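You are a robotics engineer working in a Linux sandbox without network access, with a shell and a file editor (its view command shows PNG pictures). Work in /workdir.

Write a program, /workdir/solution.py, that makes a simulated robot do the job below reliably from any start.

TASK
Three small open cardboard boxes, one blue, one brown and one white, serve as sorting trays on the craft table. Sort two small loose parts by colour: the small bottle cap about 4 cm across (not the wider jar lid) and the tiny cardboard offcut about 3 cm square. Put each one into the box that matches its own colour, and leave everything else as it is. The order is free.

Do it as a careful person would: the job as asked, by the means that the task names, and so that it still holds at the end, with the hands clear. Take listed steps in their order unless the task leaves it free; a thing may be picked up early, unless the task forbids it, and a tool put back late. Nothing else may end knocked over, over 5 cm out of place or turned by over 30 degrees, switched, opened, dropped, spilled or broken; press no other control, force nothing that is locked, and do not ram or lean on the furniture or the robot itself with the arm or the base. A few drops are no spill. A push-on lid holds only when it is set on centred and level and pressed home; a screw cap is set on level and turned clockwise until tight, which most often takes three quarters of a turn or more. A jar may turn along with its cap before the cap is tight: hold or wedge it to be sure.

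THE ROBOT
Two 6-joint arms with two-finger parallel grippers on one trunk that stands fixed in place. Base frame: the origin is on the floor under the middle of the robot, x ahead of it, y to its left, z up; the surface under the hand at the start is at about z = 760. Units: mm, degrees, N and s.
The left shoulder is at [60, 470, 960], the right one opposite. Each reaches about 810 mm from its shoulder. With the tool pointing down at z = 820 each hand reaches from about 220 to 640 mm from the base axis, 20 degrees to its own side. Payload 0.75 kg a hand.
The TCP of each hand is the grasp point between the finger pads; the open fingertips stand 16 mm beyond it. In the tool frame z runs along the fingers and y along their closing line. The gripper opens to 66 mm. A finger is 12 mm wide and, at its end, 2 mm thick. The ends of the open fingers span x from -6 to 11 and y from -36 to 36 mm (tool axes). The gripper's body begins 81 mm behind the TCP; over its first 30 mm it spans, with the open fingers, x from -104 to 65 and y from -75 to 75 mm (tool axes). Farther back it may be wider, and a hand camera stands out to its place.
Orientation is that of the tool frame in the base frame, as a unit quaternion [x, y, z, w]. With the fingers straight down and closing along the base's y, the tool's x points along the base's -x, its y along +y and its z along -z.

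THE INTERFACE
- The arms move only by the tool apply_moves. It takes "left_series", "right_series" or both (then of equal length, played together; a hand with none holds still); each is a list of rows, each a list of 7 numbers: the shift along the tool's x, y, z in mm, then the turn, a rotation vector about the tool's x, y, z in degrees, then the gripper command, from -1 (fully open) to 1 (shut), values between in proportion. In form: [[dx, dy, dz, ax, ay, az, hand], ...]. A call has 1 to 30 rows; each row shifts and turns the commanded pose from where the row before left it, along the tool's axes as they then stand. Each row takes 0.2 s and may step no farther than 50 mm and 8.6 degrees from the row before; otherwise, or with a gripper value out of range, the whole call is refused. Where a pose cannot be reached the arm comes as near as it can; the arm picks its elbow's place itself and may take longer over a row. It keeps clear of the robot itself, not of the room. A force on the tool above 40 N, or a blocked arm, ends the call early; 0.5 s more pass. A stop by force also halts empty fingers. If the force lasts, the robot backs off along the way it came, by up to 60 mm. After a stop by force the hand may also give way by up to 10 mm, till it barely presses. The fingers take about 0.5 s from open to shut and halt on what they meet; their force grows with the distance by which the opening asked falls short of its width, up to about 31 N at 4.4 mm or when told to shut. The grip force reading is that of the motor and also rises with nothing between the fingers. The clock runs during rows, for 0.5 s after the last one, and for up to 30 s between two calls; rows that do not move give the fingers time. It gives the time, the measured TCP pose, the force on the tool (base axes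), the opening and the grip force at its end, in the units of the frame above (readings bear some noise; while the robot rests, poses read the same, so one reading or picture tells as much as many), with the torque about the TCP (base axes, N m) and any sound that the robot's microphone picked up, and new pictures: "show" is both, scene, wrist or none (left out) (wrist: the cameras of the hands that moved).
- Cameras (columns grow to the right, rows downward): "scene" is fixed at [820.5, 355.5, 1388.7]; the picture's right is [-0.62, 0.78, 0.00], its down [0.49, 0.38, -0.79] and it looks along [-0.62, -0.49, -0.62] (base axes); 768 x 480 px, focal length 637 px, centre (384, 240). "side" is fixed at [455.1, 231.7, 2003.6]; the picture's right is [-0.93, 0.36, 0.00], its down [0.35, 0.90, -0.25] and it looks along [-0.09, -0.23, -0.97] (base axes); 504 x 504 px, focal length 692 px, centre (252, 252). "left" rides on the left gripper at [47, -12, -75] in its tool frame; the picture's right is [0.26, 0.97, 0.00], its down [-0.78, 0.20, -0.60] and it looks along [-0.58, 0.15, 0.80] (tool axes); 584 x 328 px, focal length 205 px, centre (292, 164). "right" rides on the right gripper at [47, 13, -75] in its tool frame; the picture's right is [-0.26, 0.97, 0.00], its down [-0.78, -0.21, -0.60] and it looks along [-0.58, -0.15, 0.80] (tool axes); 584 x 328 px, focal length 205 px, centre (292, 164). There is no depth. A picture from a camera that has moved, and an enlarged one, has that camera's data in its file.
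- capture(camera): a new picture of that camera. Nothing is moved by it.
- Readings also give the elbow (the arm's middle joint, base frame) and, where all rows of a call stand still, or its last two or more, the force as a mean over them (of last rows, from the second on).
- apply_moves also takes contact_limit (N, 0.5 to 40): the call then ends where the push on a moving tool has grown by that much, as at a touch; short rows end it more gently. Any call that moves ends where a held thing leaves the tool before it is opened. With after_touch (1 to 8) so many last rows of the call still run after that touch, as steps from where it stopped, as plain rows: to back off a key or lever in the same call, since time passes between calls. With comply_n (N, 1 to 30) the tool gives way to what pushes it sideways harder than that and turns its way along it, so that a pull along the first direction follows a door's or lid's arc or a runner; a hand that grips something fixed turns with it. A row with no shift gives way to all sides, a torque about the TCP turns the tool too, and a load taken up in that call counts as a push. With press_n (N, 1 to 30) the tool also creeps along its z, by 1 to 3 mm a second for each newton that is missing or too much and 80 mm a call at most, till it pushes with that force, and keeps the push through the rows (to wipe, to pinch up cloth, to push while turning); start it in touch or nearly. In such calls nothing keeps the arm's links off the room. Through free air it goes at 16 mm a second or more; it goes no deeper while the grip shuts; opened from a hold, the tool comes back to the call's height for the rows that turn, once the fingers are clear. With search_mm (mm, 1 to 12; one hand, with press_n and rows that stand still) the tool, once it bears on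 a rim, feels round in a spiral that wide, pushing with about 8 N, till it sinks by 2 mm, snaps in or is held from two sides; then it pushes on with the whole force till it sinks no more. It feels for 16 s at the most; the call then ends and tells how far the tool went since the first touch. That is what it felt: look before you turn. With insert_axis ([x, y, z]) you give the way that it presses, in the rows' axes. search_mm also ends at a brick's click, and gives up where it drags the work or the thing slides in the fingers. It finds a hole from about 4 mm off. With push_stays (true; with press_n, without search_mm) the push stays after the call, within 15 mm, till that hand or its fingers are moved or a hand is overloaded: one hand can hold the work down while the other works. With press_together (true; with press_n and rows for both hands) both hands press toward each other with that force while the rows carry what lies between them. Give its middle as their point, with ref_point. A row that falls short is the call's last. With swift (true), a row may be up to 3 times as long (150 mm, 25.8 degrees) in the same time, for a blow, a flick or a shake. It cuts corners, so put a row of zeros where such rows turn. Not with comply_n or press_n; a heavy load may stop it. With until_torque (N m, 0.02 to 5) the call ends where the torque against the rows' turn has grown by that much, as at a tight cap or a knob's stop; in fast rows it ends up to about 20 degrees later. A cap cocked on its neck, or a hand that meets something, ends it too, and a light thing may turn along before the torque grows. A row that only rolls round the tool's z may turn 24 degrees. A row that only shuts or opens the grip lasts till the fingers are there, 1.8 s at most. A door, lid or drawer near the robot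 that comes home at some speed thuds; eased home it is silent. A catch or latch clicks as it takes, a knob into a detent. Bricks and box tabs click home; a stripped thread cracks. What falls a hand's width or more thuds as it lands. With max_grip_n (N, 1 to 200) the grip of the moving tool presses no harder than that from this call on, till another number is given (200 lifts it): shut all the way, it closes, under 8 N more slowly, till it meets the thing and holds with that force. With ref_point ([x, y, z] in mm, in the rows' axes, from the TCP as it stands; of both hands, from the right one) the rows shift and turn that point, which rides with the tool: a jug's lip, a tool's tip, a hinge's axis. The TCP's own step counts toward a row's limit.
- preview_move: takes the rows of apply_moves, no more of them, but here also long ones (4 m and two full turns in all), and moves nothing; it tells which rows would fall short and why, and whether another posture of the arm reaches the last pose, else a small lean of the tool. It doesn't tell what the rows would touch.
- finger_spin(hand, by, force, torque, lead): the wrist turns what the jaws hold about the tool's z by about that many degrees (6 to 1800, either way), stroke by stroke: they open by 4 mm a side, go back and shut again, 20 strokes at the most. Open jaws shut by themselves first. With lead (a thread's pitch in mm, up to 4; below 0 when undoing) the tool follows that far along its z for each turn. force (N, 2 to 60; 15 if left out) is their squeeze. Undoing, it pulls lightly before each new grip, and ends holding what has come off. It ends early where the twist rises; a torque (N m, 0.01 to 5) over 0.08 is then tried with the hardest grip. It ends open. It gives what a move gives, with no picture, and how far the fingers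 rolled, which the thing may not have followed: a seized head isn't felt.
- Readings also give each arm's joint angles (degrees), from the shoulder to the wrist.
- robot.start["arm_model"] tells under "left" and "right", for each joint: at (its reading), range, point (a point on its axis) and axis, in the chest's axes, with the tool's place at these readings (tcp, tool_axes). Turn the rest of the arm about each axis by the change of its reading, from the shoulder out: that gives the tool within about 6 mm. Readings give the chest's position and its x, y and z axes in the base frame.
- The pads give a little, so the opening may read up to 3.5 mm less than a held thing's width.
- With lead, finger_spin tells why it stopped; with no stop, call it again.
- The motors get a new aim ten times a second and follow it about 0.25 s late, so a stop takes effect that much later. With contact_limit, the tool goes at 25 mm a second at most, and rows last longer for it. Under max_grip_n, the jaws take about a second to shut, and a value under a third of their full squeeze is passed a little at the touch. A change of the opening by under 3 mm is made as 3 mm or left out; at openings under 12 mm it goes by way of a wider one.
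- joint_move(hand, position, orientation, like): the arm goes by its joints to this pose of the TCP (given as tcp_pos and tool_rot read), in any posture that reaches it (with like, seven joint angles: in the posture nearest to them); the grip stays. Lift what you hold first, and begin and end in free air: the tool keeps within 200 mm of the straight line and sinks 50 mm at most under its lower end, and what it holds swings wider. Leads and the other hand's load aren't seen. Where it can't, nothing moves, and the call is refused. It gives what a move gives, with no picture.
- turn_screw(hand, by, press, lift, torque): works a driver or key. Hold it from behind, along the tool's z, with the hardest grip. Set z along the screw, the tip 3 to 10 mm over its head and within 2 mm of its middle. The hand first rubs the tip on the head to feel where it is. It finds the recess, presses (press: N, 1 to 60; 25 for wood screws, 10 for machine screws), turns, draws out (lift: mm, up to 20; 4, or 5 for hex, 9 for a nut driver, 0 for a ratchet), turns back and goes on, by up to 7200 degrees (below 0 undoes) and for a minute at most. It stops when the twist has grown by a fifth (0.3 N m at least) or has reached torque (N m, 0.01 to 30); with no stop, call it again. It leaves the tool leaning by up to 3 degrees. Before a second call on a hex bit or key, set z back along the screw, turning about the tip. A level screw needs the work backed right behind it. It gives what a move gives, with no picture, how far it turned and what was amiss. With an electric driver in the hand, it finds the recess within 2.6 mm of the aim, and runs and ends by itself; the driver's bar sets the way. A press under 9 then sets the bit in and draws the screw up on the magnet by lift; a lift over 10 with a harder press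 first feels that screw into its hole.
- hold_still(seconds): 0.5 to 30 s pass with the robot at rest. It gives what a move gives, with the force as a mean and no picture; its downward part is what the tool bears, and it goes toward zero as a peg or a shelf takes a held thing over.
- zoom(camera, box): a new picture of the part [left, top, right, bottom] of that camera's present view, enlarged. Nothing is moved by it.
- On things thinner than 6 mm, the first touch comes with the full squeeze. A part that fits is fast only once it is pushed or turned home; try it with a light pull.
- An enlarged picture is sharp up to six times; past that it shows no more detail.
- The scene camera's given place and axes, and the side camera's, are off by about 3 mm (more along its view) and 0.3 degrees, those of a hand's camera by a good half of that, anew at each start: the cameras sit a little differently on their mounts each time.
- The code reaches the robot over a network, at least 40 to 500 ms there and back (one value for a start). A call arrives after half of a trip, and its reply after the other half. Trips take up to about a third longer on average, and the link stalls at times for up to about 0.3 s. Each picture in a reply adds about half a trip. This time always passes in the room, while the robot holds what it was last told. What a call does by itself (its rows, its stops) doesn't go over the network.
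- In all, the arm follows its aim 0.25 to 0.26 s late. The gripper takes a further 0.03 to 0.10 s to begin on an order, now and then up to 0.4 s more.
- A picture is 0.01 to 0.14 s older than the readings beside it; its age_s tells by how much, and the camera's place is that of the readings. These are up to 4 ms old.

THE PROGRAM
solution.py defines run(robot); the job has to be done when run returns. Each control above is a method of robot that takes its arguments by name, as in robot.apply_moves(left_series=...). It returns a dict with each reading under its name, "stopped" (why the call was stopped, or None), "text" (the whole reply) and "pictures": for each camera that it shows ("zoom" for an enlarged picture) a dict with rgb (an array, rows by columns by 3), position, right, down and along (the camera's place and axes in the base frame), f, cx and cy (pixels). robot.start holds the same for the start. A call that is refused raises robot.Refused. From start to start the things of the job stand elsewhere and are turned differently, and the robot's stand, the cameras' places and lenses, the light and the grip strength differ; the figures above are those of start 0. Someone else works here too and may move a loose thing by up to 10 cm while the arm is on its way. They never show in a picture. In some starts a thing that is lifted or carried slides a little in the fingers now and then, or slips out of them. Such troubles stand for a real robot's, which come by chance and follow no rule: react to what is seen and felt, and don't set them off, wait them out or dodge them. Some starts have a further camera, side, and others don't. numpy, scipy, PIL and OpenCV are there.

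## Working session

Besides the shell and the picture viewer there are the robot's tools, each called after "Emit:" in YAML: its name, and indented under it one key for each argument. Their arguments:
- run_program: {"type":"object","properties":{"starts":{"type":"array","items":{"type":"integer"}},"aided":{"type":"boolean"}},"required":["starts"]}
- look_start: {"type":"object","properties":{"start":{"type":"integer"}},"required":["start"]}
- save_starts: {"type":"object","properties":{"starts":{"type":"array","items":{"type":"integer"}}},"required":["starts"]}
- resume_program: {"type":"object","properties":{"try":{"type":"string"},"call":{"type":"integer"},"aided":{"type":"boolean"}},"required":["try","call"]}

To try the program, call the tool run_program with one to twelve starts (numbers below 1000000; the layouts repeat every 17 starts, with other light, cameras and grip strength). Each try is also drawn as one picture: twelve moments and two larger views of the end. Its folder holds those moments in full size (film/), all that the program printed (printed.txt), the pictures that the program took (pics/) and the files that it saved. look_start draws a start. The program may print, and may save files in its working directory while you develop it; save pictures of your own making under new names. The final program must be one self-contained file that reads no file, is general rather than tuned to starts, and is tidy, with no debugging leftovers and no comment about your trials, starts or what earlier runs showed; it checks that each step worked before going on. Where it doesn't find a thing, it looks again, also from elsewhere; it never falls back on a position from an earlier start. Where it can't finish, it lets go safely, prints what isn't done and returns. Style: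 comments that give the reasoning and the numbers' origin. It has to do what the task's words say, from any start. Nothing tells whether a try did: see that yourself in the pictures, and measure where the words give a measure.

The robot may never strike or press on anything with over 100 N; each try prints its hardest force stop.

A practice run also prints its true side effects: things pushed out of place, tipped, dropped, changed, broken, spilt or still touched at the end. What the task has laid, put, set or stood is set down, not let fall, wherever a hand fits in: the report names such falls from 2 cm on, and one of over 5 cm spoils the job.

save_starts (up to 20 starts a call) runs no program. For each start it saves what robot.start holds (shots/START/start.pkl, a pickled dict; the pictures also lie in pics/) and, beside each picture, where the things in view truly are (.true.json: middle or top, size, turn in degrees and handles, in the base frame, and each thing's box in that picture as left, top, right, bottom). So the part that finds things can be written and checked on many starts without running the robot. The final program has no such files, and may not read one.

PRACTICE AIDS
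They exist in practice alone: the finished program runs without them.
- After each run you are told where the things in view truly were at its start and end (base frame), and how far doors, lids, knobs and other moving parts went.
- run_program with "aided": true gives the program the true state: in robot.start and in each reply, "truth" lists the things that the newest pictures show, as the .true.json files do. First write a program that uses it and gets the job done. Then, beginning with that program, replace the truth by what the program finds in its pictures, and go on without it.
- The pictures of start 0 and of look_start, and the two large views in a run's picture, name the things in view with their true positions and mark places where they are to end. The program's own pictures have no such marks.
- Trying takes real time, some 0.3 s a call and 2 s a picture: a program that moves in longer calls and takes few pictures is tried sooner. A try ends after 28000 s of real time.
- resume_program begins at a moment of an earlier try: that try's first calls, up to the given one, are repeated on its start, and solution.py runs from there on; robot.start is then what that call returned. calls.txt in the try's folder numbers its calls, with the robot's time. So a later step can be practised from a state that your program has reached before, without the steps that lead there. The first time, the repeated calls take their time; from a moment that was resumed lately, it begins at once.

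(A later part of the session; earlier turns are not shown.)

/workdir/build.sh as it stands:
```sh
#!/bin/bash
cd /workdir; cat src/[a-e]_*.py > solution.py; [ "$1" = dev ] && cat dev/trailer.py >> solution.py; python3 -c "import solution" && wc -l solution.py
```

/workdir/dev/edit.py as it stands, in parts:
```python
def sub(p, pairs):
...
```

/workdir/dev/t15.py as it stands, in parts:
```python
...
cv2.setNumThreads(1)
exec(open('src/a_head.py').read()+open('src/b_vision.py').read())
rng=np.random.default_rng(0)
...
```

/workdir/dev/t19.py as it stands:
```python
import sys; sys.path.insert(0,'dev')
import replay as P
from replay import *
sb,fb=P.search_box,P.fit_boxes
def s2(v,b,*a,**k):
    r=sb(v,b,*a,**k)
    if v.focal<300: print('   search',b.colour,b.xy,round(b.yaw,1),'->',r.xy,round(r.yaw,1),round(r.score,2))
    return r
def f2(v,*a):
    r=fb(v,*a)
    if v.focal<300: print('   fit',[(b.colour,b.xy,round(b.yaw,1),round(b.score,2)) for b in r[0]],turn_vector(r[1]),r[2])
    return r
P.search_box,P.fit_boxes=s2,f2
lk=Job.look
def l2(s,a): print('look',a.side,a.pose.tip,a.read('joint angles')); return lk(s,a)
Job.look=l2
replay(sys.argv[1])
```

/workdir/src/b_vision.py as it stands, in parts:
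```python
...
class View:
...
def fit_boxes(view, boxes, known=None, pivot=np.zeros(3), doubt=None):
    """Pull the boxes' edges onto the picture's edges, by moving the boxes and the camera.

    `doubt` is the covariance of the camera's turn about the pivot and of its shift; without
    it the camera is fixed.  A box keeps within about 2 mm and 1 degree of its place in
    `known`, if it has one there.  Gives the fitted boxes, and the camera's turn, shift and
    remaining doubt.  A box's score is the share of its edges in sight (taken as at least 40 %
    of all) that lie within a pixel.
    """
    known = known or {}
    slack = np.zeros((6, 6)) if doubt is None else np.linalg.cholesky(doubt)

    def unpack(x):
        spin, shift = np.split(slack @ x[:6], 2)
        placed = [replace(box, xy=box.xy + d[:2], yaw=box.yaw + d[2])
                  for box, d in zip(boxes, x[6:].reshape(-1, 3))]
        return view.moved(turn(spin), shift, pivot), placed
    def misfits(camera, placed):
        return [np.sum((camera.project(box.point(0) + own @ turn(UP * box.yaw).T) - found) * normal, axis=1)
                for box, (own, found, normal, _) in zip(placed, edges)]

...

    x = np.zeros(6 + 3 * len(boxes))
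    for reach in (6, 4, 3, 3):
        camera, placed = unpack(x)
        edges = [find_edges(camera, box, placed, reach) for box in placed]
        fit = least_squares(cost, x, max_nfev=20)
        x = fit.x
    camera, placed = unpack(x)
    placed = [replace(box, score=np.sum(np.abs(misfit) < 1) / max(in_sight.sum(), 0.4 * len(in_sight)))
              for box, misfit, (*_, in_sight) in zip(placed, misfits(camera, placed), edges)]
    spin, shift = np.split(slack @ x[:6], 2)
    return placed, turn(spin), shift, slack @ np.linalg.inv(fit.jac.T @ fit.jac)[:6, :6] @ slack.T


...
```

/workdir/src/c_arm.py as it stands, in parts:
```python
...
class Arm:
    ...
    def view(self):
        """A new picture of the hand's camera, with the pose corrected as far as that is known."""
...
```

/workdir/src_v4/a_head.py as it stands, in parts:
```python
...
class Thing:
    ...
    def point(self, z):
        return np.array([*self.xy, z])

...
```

```bash
cd /workdir && grep -n "LOOK\|Setback\|plan_rel" runs/018_start258/dev.txt | tail -32 | cut -c1-220; python3 dev/t19.py runs/018_start258 | tail -42 | cut -c1-200; cat dev/ov.py
```

```text
8:LOOK#6 [ 2.3 -0.8 -2. ] [ 4.2  4.4 -0.5] sd[1.6 1.  1.4] ['box/br [424.2 100.6] 77.0 s1.00'] 0.9s
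11:plan_release left plan [418.2  97.6 766.2][-13.   0.  -4.] o36 c1.9 0.1s
12:plan_release right plan [421.2  88.6 771.7][ 77. -28.   0.] o36 c25.7 0.6s
18:LOOK#9 [ 2.6 -1.1 -2.6] [5.1 0.8 0.8] sd[0.7 0.8 0.7] ['box/bl [455.4 -98.3] 113.2 s0.90', 'box/br [424.3 100.6] 76.9 s1.00'] 0.8s
27:LOOK#16 [ 2.6 -1.1 -2.6] [4.4 0.2 0.7] sd[0.8 0.7 0.7] ['box/br [424.4 100.7] 77.1 s0.85'] 0.8s
34:LOOK#22 [ 2.7 -1.1 -2.8] [ 4.1 -0.6  0.1] sd[0.8 0.8 0.8] ['box/br [424.5 100.9] 77.4 s0.71'] 1.4s
47:plan_release left plan [424.5 100.9 769.2][-12.6   0.    0. ] o36 c1.1 0.1s
50:LOOK#36 [ 2.7 -0.7 -2.6] [ 2.1  0.5 -0.4] sd[0.9 0.7 0.8] ['box/br [425.  100.5] 76.9 s0.84'] 2.2s
51:plan_release left plan [425.  100.5 769.2][-13.1   0.    0. ] o36 c0.1 0.1s
57:LOOK#42 [ 2.8 -0.4 -2.7] [-0.4 -0.1  0.5] sd[1.  0.6 0.7] ['box/br [425.5 100.6] 77.1 s0.79'] 1.9s
58:plan_release left plan [425.5 100.6 769.2][-12.9   0.    0. ] o36 c0.2 0.1s
80:LOOK#64 [ 2.7 -0.4 -2.6] [ 1.  -0.1  0.2] sd[1.  0.7 0.8] ['box/br [425.2 100.6] 76.9 s0.64'] 0.8s
87:LOOK#68 [ 0.3  2.2 -7. ] [ 1.  -1.7 -1.8] sd[0.8 0.8 0.7] ['box/bl [455.8 -98.9] 113.2 s1.00', 'box/br [424.6 101. ] 76.8 s0.86', 'box/wh [ 418. -251.] 89.7 s0.86'] 1.8s
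92:plan_release left plan [455.8 -89.9 772.9][-66.8 -28.    4. ] o41 c32.9 0.4s
93:plan_release right plan [455.8 -98.9 765.2][23.2  0.   0. ] o41 c2.9 0.2s
98:LOOK#70 [ 0.4  2.2 -7.1] [ 0.8 -2.7 -1.6] sd[0.7 0.7 0.7] ['box/bl [455.7 -98.9] 113.3 s1.00', 'box/wh [ 418.1 -250.8] 89.7 s0.77'] 0.8s
104:LOOK#74 [ 0.6  2.2 -7. ] [ 0.5 -3.9 -1. ] sd[0.7 0.6 0.7] ['box/bl [455.6 -98.9] 113.4 s1.00', 'box/wh [ 418.2 -250.5] 89.6 s0.86'] 0.7s
109:LOOK#78 [ 0.7  2.  -7. ] [ 0.3 -4.5 -0.9] sd[0.7 0.5 0.8] ['box/bl [455.7 -98.8] 113.4 s1.00'] 0.6s
119:plan_release right plan [455.7 -98.8 767.1][23.4  0.   0. ] o40 c2.0 0.1s
124:LOOK#90 [ 0.9  2.1 -7. ] [-1.  -2.9 -1.8] sd[0.7 0.6 0.7] ['box/bl [455.9 -99.1] 113.3 s0.94', 'box/wh [ 418.3 -250.6] 89.7 s0.62'] 0.7s
125:plan_release right plan [455.9 -99.1 767.1][23.3  0.   0. ] o40 c1.1 0.1s
128:LOOK#93 [ 0.9  2.1 -7. ] [-1.  -2.9 -1.8] sd[0.7 0.6 0.7] [] 0.7s
129:Setback: the blue box is not under the hand
136:LOOK#98 [ 1.3  2.  -7. ] [-1.  -1.5 -2.6] sd[0.6 0.7 0.8] ['box/bl [455.8 -99.2] 113.0 s0.95', 'box/wh [ 418.3 -250.6] 89.6 s0.75'] 0.9s
137:plan_release right plan [455.8 -99.2 767.1][203.   0.   0.] o40 c2.9 0.1s
140:LOOK#102 [ 0.9  1.6 -6.9] [-0.9 -6.2 -2.5] sd[0.6 0.7 0.6] ['box/bl [455.9 -99.4] 113.2 s0.78', 'box/br [424.3 103.1] 76.5 s0.94'] 0.8s
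141:plan_release right plan [455.9 -99.4 767.1][203.2   0.    0. ] o40 c2.1 0.1s
145:LOOK#106 [ 0.9  1.7 -6.9] [-1.  -6.2 -1.9] sd[0.6 0.6 0.6] ['box/bl [456.  -99.8] 113.3 s0.79', 'box/br [424.2 103.4] 76.4 s0.94'] 1.0s
146:plan_release right plan [456.  -99.8 768.2][203.3   4.    0. ] o40 c3.0 0.2s
164:LOOK#124 [ 1.1  1.8 -6.9] [-1.3 -6.2 -2. ] sd[0.6 0.6 0.6] ['box/bl [456.3 -99.2] 113.2 s0.81', 'box/br [424.1 102.8] 76.5 s0.90'] 0.7s
   fit [('blue', array([455.7, -98.9]), np.float64(113.3), np.float64(1.0)), ('white', array([ 418.1, -250.8]), np.float64(89.7), np.float64(0.77))] [ 0.1 -0.  -0.1] [-0.2 -1.   0.2]
look right [ 319.4 -100.8  825.1] [55.6 28.2  0.  92.8 -2.2 58.2 60. ]
   search blue [455.7 -98.9] 113.3 -> [455.7 -98.9] 111.3 0.46
   search brown [424.6 101. ] 76.8 -> [402.1  83.5] 82.8 0.0
   search white [ 418.1 -250.8] 89.7 -> [ 420.6 -248.3] 93.7 0.23
   fit [('blue', array([455.6, -98.9]), np.float64(113.4), np.float64(1.0)), ('white', array([ 418.2, -250.5]), np.float64(89.6), np.float64(0.86))] [ 0.2 -0.   0.1] [-0.3 -1.2  0.7]
look right [ 319.9 -103.   784.1] [55.7 32.5  0.  94.6 -3.  52.1 60.4]
   search blue [455.6 -98.9] 113.4 -> [455.6 -98.9] 113.4 0.39
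   search brown [424.6 101. ] 76.8 -> [424.6 101. ] 76.8 0.0
   search white [ 418.2 -250.5] 89.6 -> [ 423.2 -228. ] 83.6 0.02
   fit [('blue', array([455.7, -98.8]), np.float64(113.4), np.float64(1.0))] [ 0.1 -0.2  0. ] [-0.2 -0.6  0.1]
look right [455.8 -99.4 862.6] [44.  43.8  0.  57.1 -1.7 78.2 14. ]
   search blue [455.7 -98.8] 113.4 -> [ 458.2 -101.3] 111.4 0.46
   search brown [424.6 101. ] 76.8 -> [424.6 101. ] 70.8 0.06
   search white [ 418.2 -250.5] 89.6 -> [ 420.7 -253. ] 89.6 0.16
   fit [('blue', array([455.9, -99.1]), np.float64(113.3), np.float64(0.94)), ('white', array([ 418.3, -250.6]), np.float64(89.7), np.float64(0.62))] [ 0.2  0.1 -0. ] [-1.3  1.6 -0.9]
look right [455.2 -99.  826.2] [44.  46.   0.  59.9 -2.1 73.4 14. ]
   search blue [455.9 -99.1] 113.3 -> [458.4 -99.1] 111.3 0.37
   search brown [424.6 101. ] 76.8 -> [399.6  76. ] 70.8 0.0
   search white [ 418.3 -250.6] 89.7 -> [ 420.8 -250.6] 91.7 0.11
   fit [('blue', array([456.2, -99. ]), np.float64(112.2), np.float64(0.47))] [ 0.1 -0.1  0.3] [-1.8 -0.5 -0.2]
look right [ 402.5 -253.4  940.6] [33.3 11.5  0.  94.9 -2.2 72.3 27.3]
   search blue [455.9 -99.1] 113.3 -> [455.9 -99.1] 113.3 0.51
   search brown [424.6 101. ] 76.8 -> [447.1  76. ] 70.8 0.0
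   search white [ 418.3 -250.6] 89.7 -> [ 418.3 -253.1] 89.7 0.49
   fit [('blue', array([455.8, -99.4]), np.float64(113.2), np.float64(1.0)), ('white', array([ 418.3, -250.8]), np.float64(89.7), np.float64(0.75))] [ 0.2 -0.1  0.1] [ 0.   1.6 -0.5]
look right [ 457.4 -101.6  863.7] [  44.    41.9    0.    60.4   -2.8   77.1 -165.3]
   search blue [455.8 -99.4] 113.2 -> [455.8 -94.4] 111.2 0.47
   search brown [424.6 101. ] 76.8 -> [424.6 106. ] 74.8 0.3
   search white [ 418.3 -250.8] 89.7 -> [ 433.3 -240.8] 93.7 0.03
   fit [('blue', array([455.9, -99.5]), np.float64(113.3), np.float64(0.78)), ('brown', array([424.4, 103. ]), np.float64(76.5), np.float64(0.94))] [-0.3 -0.2  0.1] [ 0.2 -4.9 -0.2]
look right [454.8 -98.8 823.3] [  44.4   45.6    0.    61.4   -1.7   72.9 -165.3]
   search blue [455.9 -99.5] 113.3 -> [453.4 -97. ] 107.3 0.34
   search brown [424.4 103. ] 76.5 -> [421.9 100.5] 78.5 0.15
   search white [ 418.3 -250.8] 89.7 -> [ 443.3 -228.3] 83.7 0.0
   fit [('blue', array([ 455.4, -100.1]), np.float64(113.1), np.float64(0.5)), ('brown', array([424.7, 103.4]), np.float64(76.5), np.float64(0.94))] [-0.1  0.2  0.3] [1.3 0.6 0.5]
   fit [('brown', array([424.4, 103.1]), np.float64(76.4), np.float64(0.94))] [-0.   0.   0.1] [ 0.2 -0.3  0.8]
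look right [ 450.8 -100.7  866.9] [  45.2   37.4    0.    68.1   -3.4   68.9 -164.3]
   search blue [455.9 -99.5] 113.3 -> [ 455.9 -102. ] 113.3 0.7
   search brown [424.4 103.1] 76.4 -> [424.4 100.6] 76.4 0.36
   search white [ 418.3 -250.8] 89.7 -> [ 423.3 -245.8] 95.7 0.02
   fit [('blue', array([456.3, -99.3]), np.float64(113.2), np.float64(0.81)), ('brown', array([424. , 102.7]), np.float64(76.5), np.float64(0.9))] [ 0.2  0.2 -0.1] [-0.4  0.4 -0.3]
"""overlay the map's boxes on the hand views of a run: ov.py RUN OUT n n n"""
import sys,pickle,glob; sys.path.insert(0,'dev')
from util import *
exec(''.join(open(f).read() for f in sorted(glob.glob('src/[a-e]_*.py'))))
L=pickle.load(open(sys.argv[1]+'/log.pkl','rb')); want=[int(a) for a in sys.argv[3:]]
ims=[]; pic=None
for n,k,r in L:
    if n=='capture' and k['camera']!='scene': pic=r['pictures'][k['camera']]
    if n=='view' and (not want or k['n'] in want):
        v=View(pic); v.position=k['position']; v.axes=k['axes']
        S=1.5
        im=cv2.resize(pic['rgb'],None,fx=S,fy=S,interpolation=cv2.INTER_CUBIC)
        fr=cv2.resize(k['free'].astype(np.uint8),None,fx=S,fy=S,interpolation=cv2.INTER_NEAREST)
        im=(255*(im/255.)**0.7).astype(np.uint8)
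        cs,_=cv2.findContours(fr,cv2.RETR_LIST,cv2.CHAIN_APPROX_SIMPLE); cv2.drawContours(im,cs,-1,(255,0,0),1)
        for c,b in k['boxes'].items():
            b.pop('in_sight',0); b=Thing(**b); pcs,_=box_edges(b,v.position)
            for a,e in (v.project(pcs)+0.5)*S-0.5:
                if np.abs(a).max()<3000 and np.abs(e).max()<3000: cv2.line(im,tuple((a*16).astype(int)),tuple(((a+e)*8).astype(int)),(0,255,0),1,cv2.LINE_AA,4)
        cv2.putText(im,f"#{k['n']} {k['side']}",(5,20),0,0.6,(255,255,0),2); ims.append(im)
while len(ims)%2: ims.append(ims[0]*0)
cv2.imwrite(sys.argv[2],np.vstack([np.hstack(ims[i:i+2]) for i in range(0,len(ims),2)])[...,::-1])
```

```bash
cd /workdir && sed -i 's/v=View(pic);/v=View(pic,[]);/' dev/ov.py && python3 dev/ov.py runs/018_start258 pics/ov.png 90 93 102 106
```

```text
(no output)
```

View /workdir/pics/ov.png

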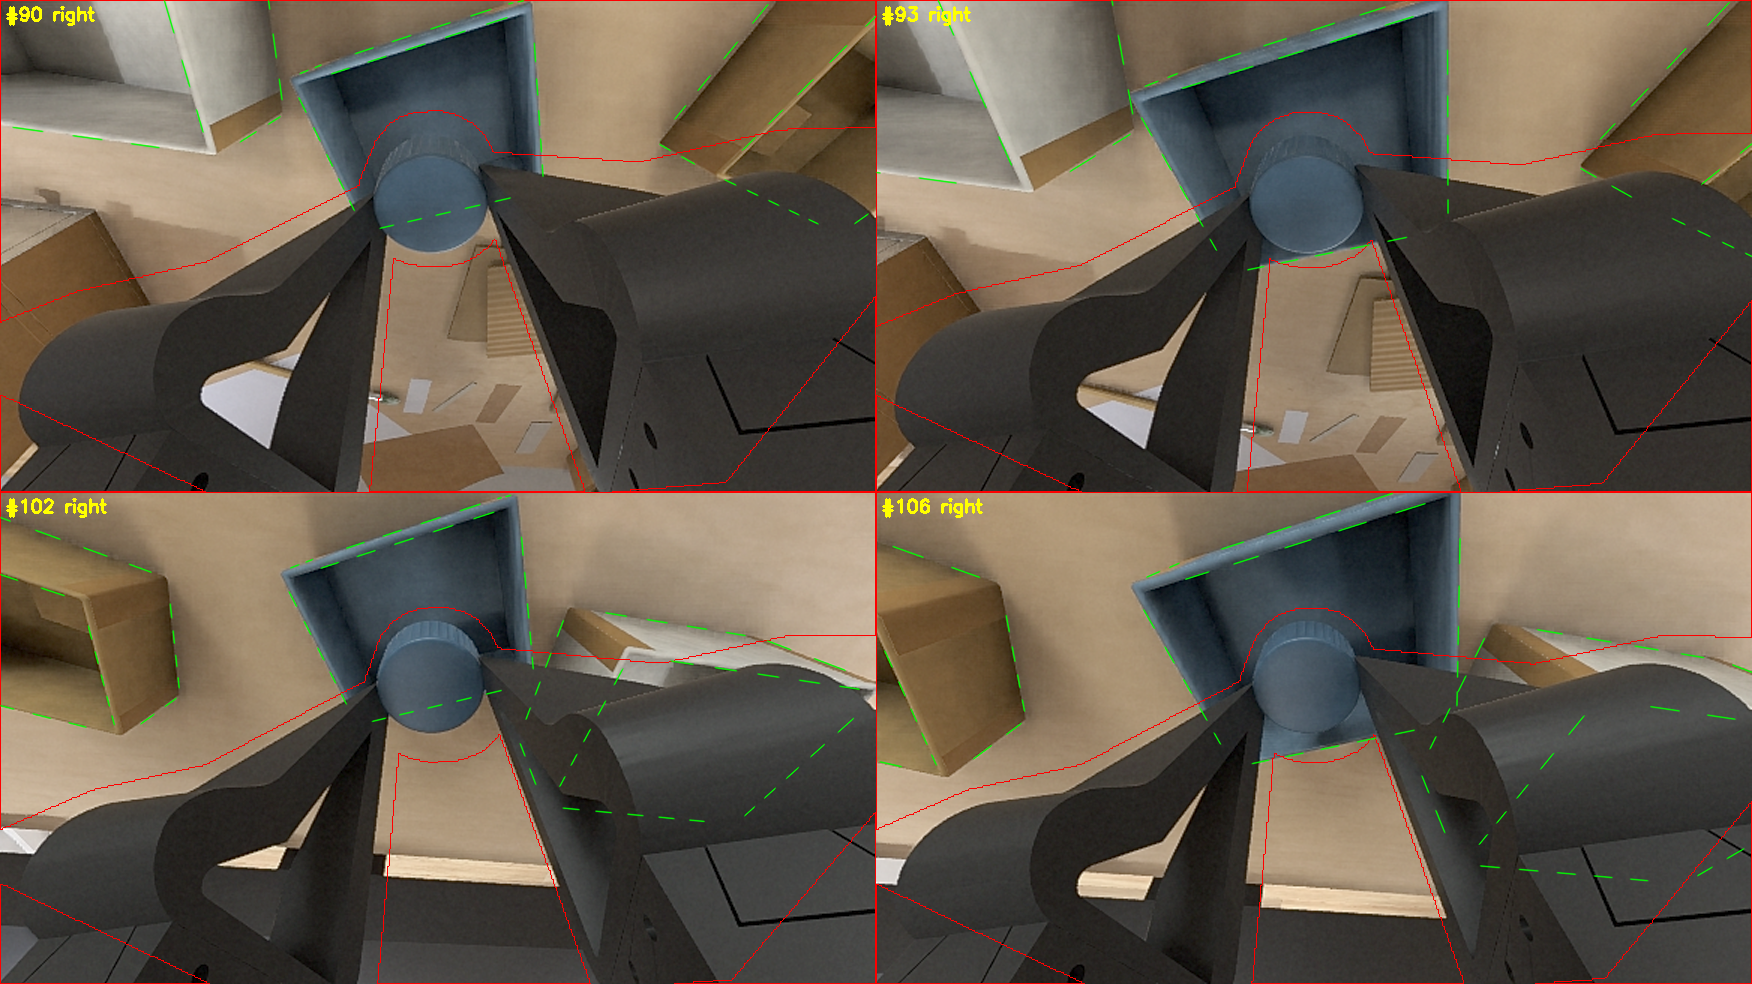

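```bash
cd /workdir && python3 - <<'E'
import sys; sys.path.insert(0,'dev')
from edit import sub
sub('src/b_vision.py',[
("""    of all) that lie within a pixel.
""","""    of all) that lie within a pixel or, from close by, a millimetre.
"""),
("""    placed = [replace(box, score=np.sum(np.abs(misfit) < 1) / max(in_sight.sum(), 0.4 * len(in_sight)))
              for box, misfit, (*_, in_sight) in zip(placed, misfits(camera, placed), edges)]
""","""    for box, misfit, (*_, in_sight) in zip(placed, misfits(camera, placed), edges):
        tolerance = max(1, view.focal / np.linalg.norm(box.point(box.top) - view.position))
        box.score = np.sum(np.abs(misfit) < tolerance) / max(in_sight.sum(), 0.4 * len(in_sight))
"""),
])
E
time python3 dev/replay.py $(cat /tmp/runs)
```

```text
013_start214 #65 r [453. -79. 862.][-18.  -7.  -0.] [-0.8 -0.5 -1.4 -4.7 -0.3  0.2] bl0.96 wh0.85 OFF white 8
013_start214 #69 r [ 466. -165.  938.][-0.  0. -0.] [-1.  -0.4 -1.5 -5.  -1.4 -0.3] bl0.95 wh0.72 OFF white 8
013_start214 #71 r [395. -40. 940.][-0. -5.  6.] [-0.8 -0.3 -1.6 -3.6 -1.2 -0.2] bl1.00 br1.00 wh0.76 OFF white 8
013_start214 #73 r [ 416. -327.  940.][ 0. -1.  0.] [-1.  -0.4 -1.5 -4.6 -1.2 -0.8] bl0.71 wh0.72 OFF white 8
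018_start241 #3 survey lacks ['blue']
{'looks': 462, 'miss': 0, 'false': 0, 'late': 0, 'lost': 1, 't': 139} seen 648 score 0.915 0.75
map err [1.1 2.4 5.  8.4] jump99 [1.  0.9 0.5 6.3 5.5 2.9] [1.9 1.4 0.8 7.1 7.8 4.3]
rel cap [1.5 2.5 4.6 6.2] offcut [ 2.7  4.3  7.8 13.5] yaw [0.3 0.6 0.8 1.1] jump x10 [ 1.4  1.4  1.  11.2 11.3  5.9]
real	4m23.819s
user	8m33.903s
sys	0m1.650s
```

```bash
cd /workdir && awk 'length>110' src/*.py; ./build.sh dev
```

```text
1297 solution.py
```

Emit:
run_program:
  starts: [4998,4999,5000,5001,5002,5003,5004,5005,5006]
  aided: false

```text
start 4998: the program ran to its end; ended at 235 s after 111 calls; force stops 0; side effects: none; picture: runs/019_start4998/film.png
truly, at the start (base frame, mm): lid middle [370.0, -150.0, 768.0], turned -90.0 degrees; blue cardboard box middle [543.0, -20.0, 785.0], turned -86.0 degrees; cardboard offcut middle [401.0, 4.0, 762.0], turned 73.0 degrees; brown cardboard box middle [496.0, 107.0, 785.0], turned -105.0 degrees; white cardboard box middle [470.0, -300.0, 795.0], turned -90.0 degrees; lid middle [585.0, 335.0, 767.0], turned -90.0 degrees; smooth cardboard piece middle [654.0, -59.0, 762.0], turned 179.0 degrees; ribbed cardboard piece middle [662.0, -33.0, 766.0], turned -165.0 degrees
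truly, at the end (base frame, mm): lid middle [552.0, -16.0, 772.0], turned -84.0 degrees; blue cardboard box middle [543.0, -21.0, 785.0], turned -86.0 degrees; cardboard offcut middle [494.0, 107.0, 766.0], turned 76.0 degrees; brown cardboard box middle [497.0, 110.0, 785.0], turned -105.0 degrees; white cardboard box middle [470.0, -300.0, 795.0], turned -90.0 degrees; lid middle [585.0, 335.0, 767.0], turned -90.0 degrees; blue cardboard drawer middle [657.0, -426.0, 852.0], slid to 0.0 (shut 0.0, open 82.0); yellow cardboard drawer middle [657.0, -515.0, 852.0], slid to 0.0 (shut 0.0, open 82.0)
truly, parts that move: blue cardboard drawer slides from 0 (shut) to 82 (open) mm: 0 at the start, 0 to 0 on the way, 0 at the end; yellow cardboard drawer slides from 0 (shut) to 82 (open) mm: 0 at the start, 0 to 0 on the way, 0 at the end; white cardboard drawer slides from 0 (shut) to 82 (open) mm: 0 at the start, 0 to 0 on the way, 0 at the end
The offcut is in the brown box.
The cap is in the blue box.

start 4999: the program ran to its end; ended at 204 s after 113 calls; force stops 0; side effects: none; picture: runs/019_start4999/film.png
truly, at the start (base frame, mm): lid middle [320.0, -100.0, 768.0], turned -90.0 degrees; blue cardboard box middle [537.0, -152.0, 785.0], turned 103.0 degrees; cardboard offcut middle [424.0, -25.0, 762.0], turned -99.0 degrees; brown cardboard box middle [433.0, 166.0, 785.0], turned -88.0 degrees; white cardboard box middle [420.0, -250.0, 795.0], turned -90.0 degrees; blue cardboard drawer middle [607.0, -376.0, 852.0], slid to 0.0 (shut 0.0, open 82.0); white cardboard drawer middle [607.0, -376.0, 787.0], slid to 0.0 (shut 0.0, open 82.0); smooth cardboard piece middle [604.0, -9.0, 762.0], turned 179.0 degrees; yellow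 cardboard drawer middle [607.0, -465.0, 852.0], slid to 0.0 (shut 0.0, open 82.0); ribbed cardboard piece middle [612.0, 17.0, 766.0], turned -165.0 degrees; cardboard drawer organiser middle [615.0, -465.0, 829.0], turned -90.0 degrees; green cardboard drawer middle [607.0, -465.0, 787.0], slid to 0.0 (shut 0.0, open 82.0)
truly, at the end (base frame, mm): lid middle [541.0, -150.0, 772.0], turned -67.0 degrees; blue cardboard box middle [538.0, -151.0, 785.0], turned 103.0 degrees; cardboard offcut middle [440.0, 166.0, 766.0], turned -176.0 degrees; brown cardboard box middle [432.0, 162.0, 785.0], turned -88.0 degrees; white cardboard box middle [420.0, -250.0, 795.0], turned -90.0 degrees; blue cardboard drawer middle [607.0, -376.0, 852.0], slid to 0.0 (shut 0.0, open 82.0); lid middle [535.0, 385.0, 767.0], turned -90.0 degrees; yellow cardboard drawer middle [607.0, -465.0, 852.0], slid to 0.0 (shut 0.0, open 82.0); narrow card strip middle [477.0, 524.0, 761.0], turned -94.0 degrees; narrow card strip middle [505.0, 530.0, 761.0], turned -87.0 degrees; cardboard drawer organiser middle [615.0, -465.0, 829.0], turned -90.0 degrees; white cardboard drawer middle [607.0, -376.0, 787.0], slid to 0.0 (shut 0.0, open 82.0); red cardboard drawer middle [607.0, -555.0, 852.0], slid to 0.0 (shut 0.0, open 82.0); green cardboard drawer middle [607.0, -465.0, 787.0], slid to 0.0 (shut 0.0, open 82.0); glue jar middle [640.0, 385.0, 794.0], turned -90.0 degrees
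truly, parts that move: blue cardboard drawer slides from 0 (shut) to 82 (open) mm: 0 at the start, 0 to 0 on the way, 0 at the end; white cardboard drawer slides from 0 (shut) to 82 (open) mm: 0 at the start, 0 to 0 on the way, 0 at the end; yellow cardboard drawer slides from 0 (shut) to 82 (open) mm: 0 at the start, 0 to 0 on the way, 0 at the end; green cardboard drawer slides from 0 (shut) to 82 (open) mm: 0 at the start, 0 to 0 on the way, 0 at the end; red cardboard drawer slides from 0 (shut) to 82 (open) mm: 0 at the start, 0 to 0 on the way, 0 at the end
The offcut is in the brown box.
The cap is in the blue box.

start 5000: the program ran to its end; ended at 190 s after 101 calls; force stops 0; side effects: none; picture: runs/019_start5000/film.png
truly, at the start (base frame, mm): lid middle [320.0, -50.0, 768.0], turned -90.0 degrees; blue cardboard box middle [481.0, -50.0, 785.0], turned -69.0 degrees; cardboard offcut middle [295.0, 64.0, 762.0], turned 133.0 degrees; brown cardboard box middle [470.0, 157.0, 785.0], turned 157.0 degrees; white cardboard box middle [420.0, -200.0, 795.0], turned -90.0 degrees; blue cardboard drawer middle [607.0, -325.0, 852.0], slid to 0.0 (shut 0.0, open 82.0); ribbed cardboard piece middle [612.0, 67.0, 766.0], turned -165.0 degrees; smooth cardboard piece middle [604.0, 41.0, 762.0], turned 179.0 degrees; lid middle [535.0, 435.0, 767.0], turned -90.0 degrees; white cardboard drawer middle [607.0, -325.0, 787.0], slid to 0.0 (shut 0.0, open 82.0); taped cardboard square middle [684.0, 295.0, 762.0], turned -167.0 degrees; yellow cardboard drawer middle [607.0, -415.0, 852.0], slid to 0.0 (shut 0.0, open 82.0); glue jar middle [640.0, 435.0, 794.0], turned -90.0 degrees
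truly, at the end (base frame, mm): lid middle [484.0, -52.0, 772.0], turned -68.0 degrees; blue cardboard box middle [480.0, -52.0, 785.0], turned -69.0 degrees; cardboard offcut middle [471.0, 155.0, 766.0], turned 156.0 degrees; brown cardboard box middle [474.0, 155.0, 785.0], turned 157.0 degrees; white cardboard box middle [420.0, -200.0, 795.0], turned -90.0 degrees; blue cardboard drawer middle [607.0, -325.0, 852.0], slid to 0.0 (shut 0.0, open 82.0); yellow cardboard drawer middle [607.0, -415.0, 852.0], slid to 0.0 (shut 0.0, open 82.0); lid middle [535.0, 435.0, 767.0], turned -90.0 degrees; red cardboard drawer middle [607.0, -505.0, 852.0], slid to 0.0 (shut 0.0, open 82.0); cardboard drawer organiser middle [615.0, -415.0, 829.0], turned -90.0 degrees; narrow card strip middle [477.0, 574.0, 761.0], turned -94.0 degrees; white cardboard drawer middle [607.0, -325.0, 787.0], slid to 0.0 (shut 0.0, open 82.0); green cardboard drawer middle [607.0, -415.0, 787.0], slid to 0.0 (shut 0.0, open 82.0); narrow card strip middle [505.0, 580.0, 761.0], turned -87.0 degrees; brown cardboard drawer middle [607.0, -505.0, 787.0], slid to 0.0 (shut 0.0, open 82.0); glue jar middle [640.0, 435.0, 794.0], turned -90.0 degrees
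truly, parts that move: blue cardboard drawer slides from 0 (shut) to 82 (open) mm: 0 at the start, 0 to 0 on the way, 0 at the end; white cardboard drawer slides from 0 (shut) to 82 (open) mm: 0 at the start, 0 to 0 on the way, 0 at the end; yellow cardboard drawer slides from 0 (shut) to 82 (open) mm: 0 at the start, 0 to 0 on the way, 0 at the end; red cardboard drawer slides from 0 (shut) to 82 (open) mm: 0 at the start, 0 to 0 on the way, 0 at the end; green cardboard drawer slides from 0 (shut) to 82 (open) mm: 0 at the start, 0 to 0 on the way, 0 at the end; brown cardboard drawer slides from 0 (shut) to 82 (open) mm: 0 at the start, 0 to 0 on the way, 0 at the end
The offcut is in the brown box.
The cap is in the blue box.

start 5001: the program ran to its end; ended at 193 s after 103 calls; force stops 0; side effects: none; picture: runs/019_start5001/film.png
truly, at the start (base frame, mm): lid middle [320.0, -100.0, 768.0], turned -90.0 degrees; blue cardboard box middle [457.0, -98.0, 785.0], turned -67.0 degrees; cardboard offcut middle [344.0, 115.0, 762.0], turned 32.0 degrees; brown cardboard box middle [425.0, 101.0, 785.0], turned -103.0 degrees; white cardboard box middle [420.0, -250.0, 795.0], turned -90.0 degrees; smooth cardboard piece middle [604.0, -9.0, 762.0], turned 179.0 degrees; ribbed cardboard piece middle [612.0, 17.0, 766.0], turned -165.0 degrees; blue cardboard drawer middle [607.0, -376.0, 852.0], slid to 0.0 (shut 0.0, open 82.0); white cardboard drawer middle [607.0, -376.0, 787.0], slid to 0.0 (shut 0.0, open 82.0)
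truly, at the end (base frame, mm): lid middle [455.0, -98.0, 772.0], turned -65.0 degrees; blue cardboard box middle [458.0, -97.0, 785.0], turned -66.0 degrees; cardboard offcut middle [431.0, 95.0, 766.0], turned 172.0 degrees; brown cardboard box middle [425.0, 96.0, 785.0], turned -103.0 degrees; white cardboard box middle [420.0, -250.0, 795.0], turned -90.0 degrees; blue cardboard drawer middle [607.0, -376.0, 852.0], slid to 0.0 (shut 0.0, open 82.0); lid middle [535.0, 385.0, 767.0], turned -90.0 degrees; yellow cardboard drawer middle [607.0, -465.0, 852.0], slid to 0.0 (shut 0.0, open 82.0); cardboard drawer organiser middle [615.0, -465.0, 829.0], turned -90.0 degrees; white cardboard drawer middle [607.0, -376.0, 787.0], slid to 0.0 (shut 0.0, open 82.0); red cardboard drawer middle [607.0, -555.0, 852.0], slid to 0.0 (shut 0.0, open 82.0); green cardboard drawer middle [607.0, -465.0, 787.0], slid to 0.0 (shut 0.0, open 82.0); gummed tape strip middle [565.0, 535.0, 761.0], its own corners [[543.0, 581.0, 763.0], [539.0, 491.0, 763.0], [587.0, 489.0, 763.0], [591.0, 579.0, 763.0]], 100% lying open; glue jar middle [640.0, 385.0, 794.0], turned -90.0 degrees
truly, parts that move: blue cardboard drawer slides from 0 (shut) to 82 (open) mm: 0 at the start, 0 to 0 on the way, 0 at the end; white cardboard drawer slides from 0 (shut) to 82 (open) mm: 0 at the start, 0 to 0 on the way, 0 at the end; yellow cardboard drawer slides from 0 (shut) to 82 (open) mm: 0 at the start, 0 to 0 on the way, 0 at the end; red cardboard drawer slides from 0 (shut) to 82 (open) mm: 0 at the start, 0 to 0 on the way, 0 at the end; green cardboard drawer slides from 0 (shut) to 82 (open) mm: 0 at the start, 0 to 0 on the way, 0 at the end
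The offcut is in the brown box.
The cap is in the blue box.

start 5002: the program ran to its end; ended at 159 s after 99 calls; force stops 0; side effects: none; picture: runs/019_start5002/film.png
truly, at the start (base frame, mm): lid middle [370.0, -150.0, 768.0], turned -90.0 degrees; blue cardboard box middle [478.0, -104.0, 785.0], turned -61.0 degrees; cardboard offcut middle [286.0, 120.0, 762.0], turned -58.0 degrees; brown cardboard box middle [458.0, 73.0, 785.0], turned 111.0 degrees; white cardboard box middle [470.0, -300.0, 795.0], turned -90.0 degrees; blue cardboard drawer middle [657.0, -426.0, 852.0], slid to 0.0 (shut 0.0, open 82.0); white cardboard drawer middle [657.0, -426.0, 787.0], slid to 0.0 (shut 0.0, open 82.0); smooth cardboard piece middle [654.0, -59.0, 762.0], turned 179.0 degrees; yellow cardboard drawer middle [657.0, -515.0, 852.0], slid to 0.0 (shut 0.0, open 82.0); ribbed cardboard piece middle [662.0, -33.0, 766.0], turned -165.0 degrees; cardboard drawer organiser middle [665.0, -515.0, 829.0], turned -90.0 degrees
truly, at the end (base frame, mm): lid middle [483.0, -104.0, 772.0], turned -61.0 degrees; blue cardboard box middle [478.0, -104.0, 785.0], turned -61.0 degrees; cardboard offcut middle [463.0, 74.0, 766.0], turned -67.0 degrees; brown cardboard box middle [456.0, 77.0, 785.0], turned 111.0 degrees; white cardboard box middle [470.0, -300.0, 795.0], turned -90.0 degrees; narrow card strip middle [527.0, 474.0, 761.0], turned -94.0 degrees; blue cardboard drawer middle [657.0, -426.0, 852.0], slid to 0.0 (shut 0.0, open 82.0); lid middle [585.0, 335.0, 767.0], turned -90.0 degrees; narrow card strip middle [555.0, 480.0, 761.0], turned -87.0 degrees; yellow cardboard drawer middle [657.0, -515.0, 852.0], slid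 to 0.0 (shut 0.0, open 82.0)
truly, parts that move: blue cardboard drawer slides from 0 (shut) to 82 (open) mm: 0 at the start, 0 to 0 on the way, 0 at the end; white cardboard drawer slides from 0 (shut) to 82 (open) mm: 0 at the start, 0 to 0 on the way, 0 at the end; yellow cardboard drawer slides from 0 (shut) to 82 (open) mm: 0 at the start, 0 to 0 on the way, 0 at the end
The offcut is in the brown box.
The cap is in the blue box.

start 5003: the program ran to its end; ended at 227 s after 116 calls; force stops 0; side effects: none; picture: runs/019_start5003/film.png
truly, at the start (base frame, mm): lid middle [320.0, 0.0, 768.0], turned -90.0 degrees; blue cardboard box middle [417.0, -9.0, 785.0], turned 48.0 degrees; cardboard offcut middle [249.0, 109.0, 762.0], turned 45.0 degrees; brown cardboard box middle [417.0, 159.0, 785.0], turned 94.0 degrees; white cardboard box middle [420.0, -150.0, 795.0], turned -90.0 degrees; lid middle [535.0, 485.0, 767.0], turned -90.0 degrees; blue cardboard drawer middle [607.0, -276.0, 852.0], slid to 0.0 (shut 0.0, open 82.0); ribbed cardboard piece middle [612.0, 117.0, 766.0], turned -165.0 degrees; smooth cardboard piece middle [604.0, 91.0, 762.0], turned 179.0 degrees; white cardboard drawer middle [607.0, -276.0, 787.0], slid to 0.0 (shut 0.0, open 82.0); taped cardboard square middle [684.0, 344.0, 762.0], turned -167.0 degrees; glue jar middle [640.0, 485.0, 794.0], turned -90.0 degrees; yellow cardboard drawer middle [607.0, -365.0, 852.0], slid to 0.0 (shut 0.0, open 82.0)
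truly, at the end (base frame, mm): lid middle [466.0, 8.0, 772.0], turned -109.0 degrees; blue cardboard box middle [470.0, 7.0, 785.0], turned 51.0 degrees; cardboard offcut middle [417.0, 159.0, 766.0], turned 8.0 degrees; brown cardboard box middle [417.0, 158.0, 785.0], turned 94.0 degrees; yellow cardboard drawer middle [607.0, -365.0, 852.0], slid to 0.0 (shut 0.0, open 82.0); white cardboard box middle [420.0, -150.0, 795.0], turned -90.0 degrees; red cardboard drawer middle [607.0, -455.0, 852.0], slid to 0.0 (shut 0.0, open 82.0); blue cardboard drawer middle [607.0, -276.0, 852.0], slid to 0.0 (shut 0.0, open 82.0); cardboard drawer organiser middle [615.0, -365.0, 829.0], turned -90.0 degrees; green cardboard drawer middle [607.0, -365.0, 787.0], slid to 0.0 (shut 0.0, open 82.0); brown cardboard drawer middle [607.0, -455.0, 787.0], slid to 0.0 (shut 0.0, open 82.0); white cardboard drawer middle [607.0, -276.0, 787.0], slid to 0.0 (shut 0.0, open 82.0)
truly, parts that move: blue cardboard drawer slides from 0 (shut) to 82 (open) mm: 0 at the start, 0 to 0 on the way, 0 at the end; white cardboard drawer slides from 0 (shut) to 82 (open) mm: 0 at the start, 0 to 0 on the way, 0 at the end; yellow cardboard drawer slides from 0 (shut) to 82 (open) mm: 0 at the start, 0 to 0 on the way, 0 at the end; red cardboard drawer slides from 0 (shut) to 82 (open) mm: 0 at the start, 0 to 0 on the way, 0 at the end; green cardboard drawer slides from 0 (shut) to 82 (open) mm: 0 at the start, 0 to 0 on the way, 0 at the end; brown cardboard drawer slides from 0 (shut) to 82 (open) mm: 0 at the start, 0 to 0 on the way, 0 at the end
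Setback: the blue box has been moved
The offcut is in the brown box.
The cap is in the blue box.

start 5004: the program ran to its end; ended at 177 s after 103 calls; force stops 0; side effects: none; picture: runs/019_start5004/film.png
truly, at the start (base frame, mm): lid middle [370.0, -150.0, 768.0], turned -90.0 degrees; blue cardboard box middle [409.0, -37.0, 785.0], turned -45.0 degrees; cardboard offcut middle [344.0, 90.0, 762.0], turned -95.0 degrees; brown cardboard box middle [452.0, 147.0, 785.0], turned 168.0 degrees; lid middle [585.0, 335.0, 767.0], turned -90.0 degrees; narrow card strip middle [527.0, 474.0, 761.0], turned -94.0 degrees; white cardboard box middle [470.0, -300.0, 795.0], turned -90.0 degrees; glue jar middle [690.0, 335.0, 794.0], turned -90.0 degrees; narrow card strip middle [555.0, 480.0, 761.0], turned -87.0 degrees
truly, at the end (base frame, mm): lid middle [405.0, -40.0, 772.0], turned -58.0 degrees; blue cardboard box middle [408.0, -38.0, 785.0], turned -45.0 degrees; cardboard offcut middle [453.0, 150.0, 766.0], turned -8.0 degrees; brown cardboard box middle [456.0, 146.0, 785.0], turned 168.0 degrees; white cardboard box middle [470.0, -300.0, 795.0], turned -90.0 degrees; narrow card strip middle [527.0, 474.0, 761.0], turned -94.0 degrees; blue cardboard drawer middle [657.0, -426.0, 852.0], slid to 0.0 (shut 0.0, open 82.0); lid middle [585.0, 335.0, 767.0], turned -90.0 degrees; narrow card strip middle [555.0, 480.0, 761.0], turned -87.0 degrees; yellow cardboard drawer middle [657.0, -515.0, 852.0], slid to 0.0 (shut 0.0, open 82.0)
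truly, parts that move: blue cardboard drawer slides from 0 (shut) to 82 (open) mm: 0 at the start, 0 to 0 on the way, 0 at the end; white cardboard drawer slides from 0 (shut) to 82 (open) mm: 0 at the start, 0 to 0 on the way, 0 at the end; yellow cardboard drawer slides from 0 (shut) to 82 (open) mm: 0 at the start, 0 to 0 on the way, 0 at the end
The offcut is in the brown box.
The cap is in the blue box.

start 5005: the program ran to its end; ended at 191 s after 103 calls; force stops 0; side effects: none; picture: runs/019_start5005/film.png
truly, at the start (base frame, mm): lid middle [370.0, -50.0, 768.0], turned -90.0 degrees; blue cardboard box middle [468.0, -56.0, 785.0], turned -128.0 degrees; cardboard offcut middle [341.0, 123.0, 762.0], turned 177.0 degrees; brown cardboard box middle [482.0, 103.0, 785.0], turned 147.0 degrees; white cardboard box middle [470.0, -200.0, 795.0], turned -90.0 degrees; blue cardboard drawer middle [657.0, -326.0, 852.0], slid to 0.0 (shut 0.0, open 82.0); smooth cardboard piece middle [654.0, 41.0, 762.0], turned 179.0 degrees
truly, at the end (base frame, mm): lid middle [477.0, -53.0, 772.0], turned -135.0 degrees; blue cardboard box middle [468.0, -56.0, 785.0], turned -128.0 degrees; cardboard offcut middle [487.0, 98.0, 766.0], turned -124.0 degrees; brown cardboard box middle [481.0, 103.0, 785.0], turned 147.0 degrees; white cardboard box middle [470.0, -200.0, 795.0], turned -90.0 degrees; lid middle [585.0, 435.0, 767.0], turned -90.0 degrees; yellow cardboard drawer middle [657.0, -415.0, 852.0], slid to 0.0 (shut 0.0, open 82.0); blue cardboard drawer middle [657.0, -326.0, 852.0], slid to 0.0 (shut 0.0, open 82.0); narrow card strip middle [527.0, 574.0, 761.0], turned -94.0 degrees; red cardboard drawer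 middle [657.0, -505.0, 852.0], slid to 0.0 (shut 0.0, open 82.0); cardboard drawer organiser middle [665.0, -415.0, 829.0], turned -90.0 degrees
truly, parts that move: blue cardboard drawer slides from 0 (shut) to 82 (open) mm: 0 at the start, 0 to 0 on the way, 0 at the end; yellow cardboard drawer slides from 0 (shut) to 82 (open) mm: 0 at the start, 0 to 0 on the way, 0 at the end; red cardboard drawer slides from 0 (shut) to 82 (open) mm: 0 at the start, 0 to 0 on the way, 0 at the end; white cardboard drawer slides from 0 (shut) to 82 (open) mm: 0 at the start, 0 to 0 on the way, 0 at the end; green cardboard drawer slides from 0 (shut) to 82 (open) mm: 0 at the start, 0 to 0 on the way, 0 at the end
The offcut is in the brown box.
The cap is in the blue box.

start 5006: the program ran to its end; ended at 238 s after 132 calls; force stops 0; side effects: none; picture: runs/019_start5006/film.png
truly, at the start (base frame, mm): lid middle [420.0, -100.0, 768.0], turned -90.0 degrees; blue cardboard box middle [520.0, -84.0, 785.0], turned -77.0 degrees; cardboard offcut middle [325.0, 166.0, 762.0], turned 80.0 degrees; brown cardboard box middle [552.0, 54.0, 785.0], turned -149.0 degrees; white cardboard box middle [520.0, -250.0, 795.0], turned -90.0 degrees; blue cardboard drawer middle [707.0, -376.0, 852.0], slid to 0.0 (shut 0.0, open 82.0); white cardboard drawer middle [707.0, -376.0, 787.0], slid to 0.0 (shut 0.0, open 82.0); smooth cardboard piece middle [704.0, -9.0, 762.0], turned 179.0 degrees
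truly, at the end (base frame, mm): lid middle [565.0, -108.0, 772.0], turned 123.0 degrees; blue cardboard box middle [565.0, -111.0, 785.0], turned -78.0 degrees; cardboard offcut middle [557.0, 48.0, 766.0], turned -149.0 degrees; brown cardboard box middle [548.0, 59.0, 785.0], turned -150.0 degrees; white cardboard box middle [520.0, -250.0, 795.0], turned -90.0 degrees; narrow card strip middle [577.0, 524.0, 761.0], turned -94.0 degrees
truly, parts that move: blue cardboard drawer slides from 0 (shut) to 82 (open) mm: 0 at the start, 0 to 0 on the way, 0 at the end; white cardboard drawer slides from 0 (shut) to 82 (open) mm: 0 at the start, 0 to 0 on the way, 0 at the end; yellow cardboard drawer slides from 0 (shut) to 82 (open) mm: 0 at the start, 0 to 0 on the way, 0 at the end; green cardboard drawer slides from 0 (shut) to 82 (open) mm: 0 at the start, 0 to 0 on the way, 0 at the end
Setback: the blue box has been moved
Setback: the blue box is not under the hand
The offcut is in the brown box.
The cap is in the blue box.
```

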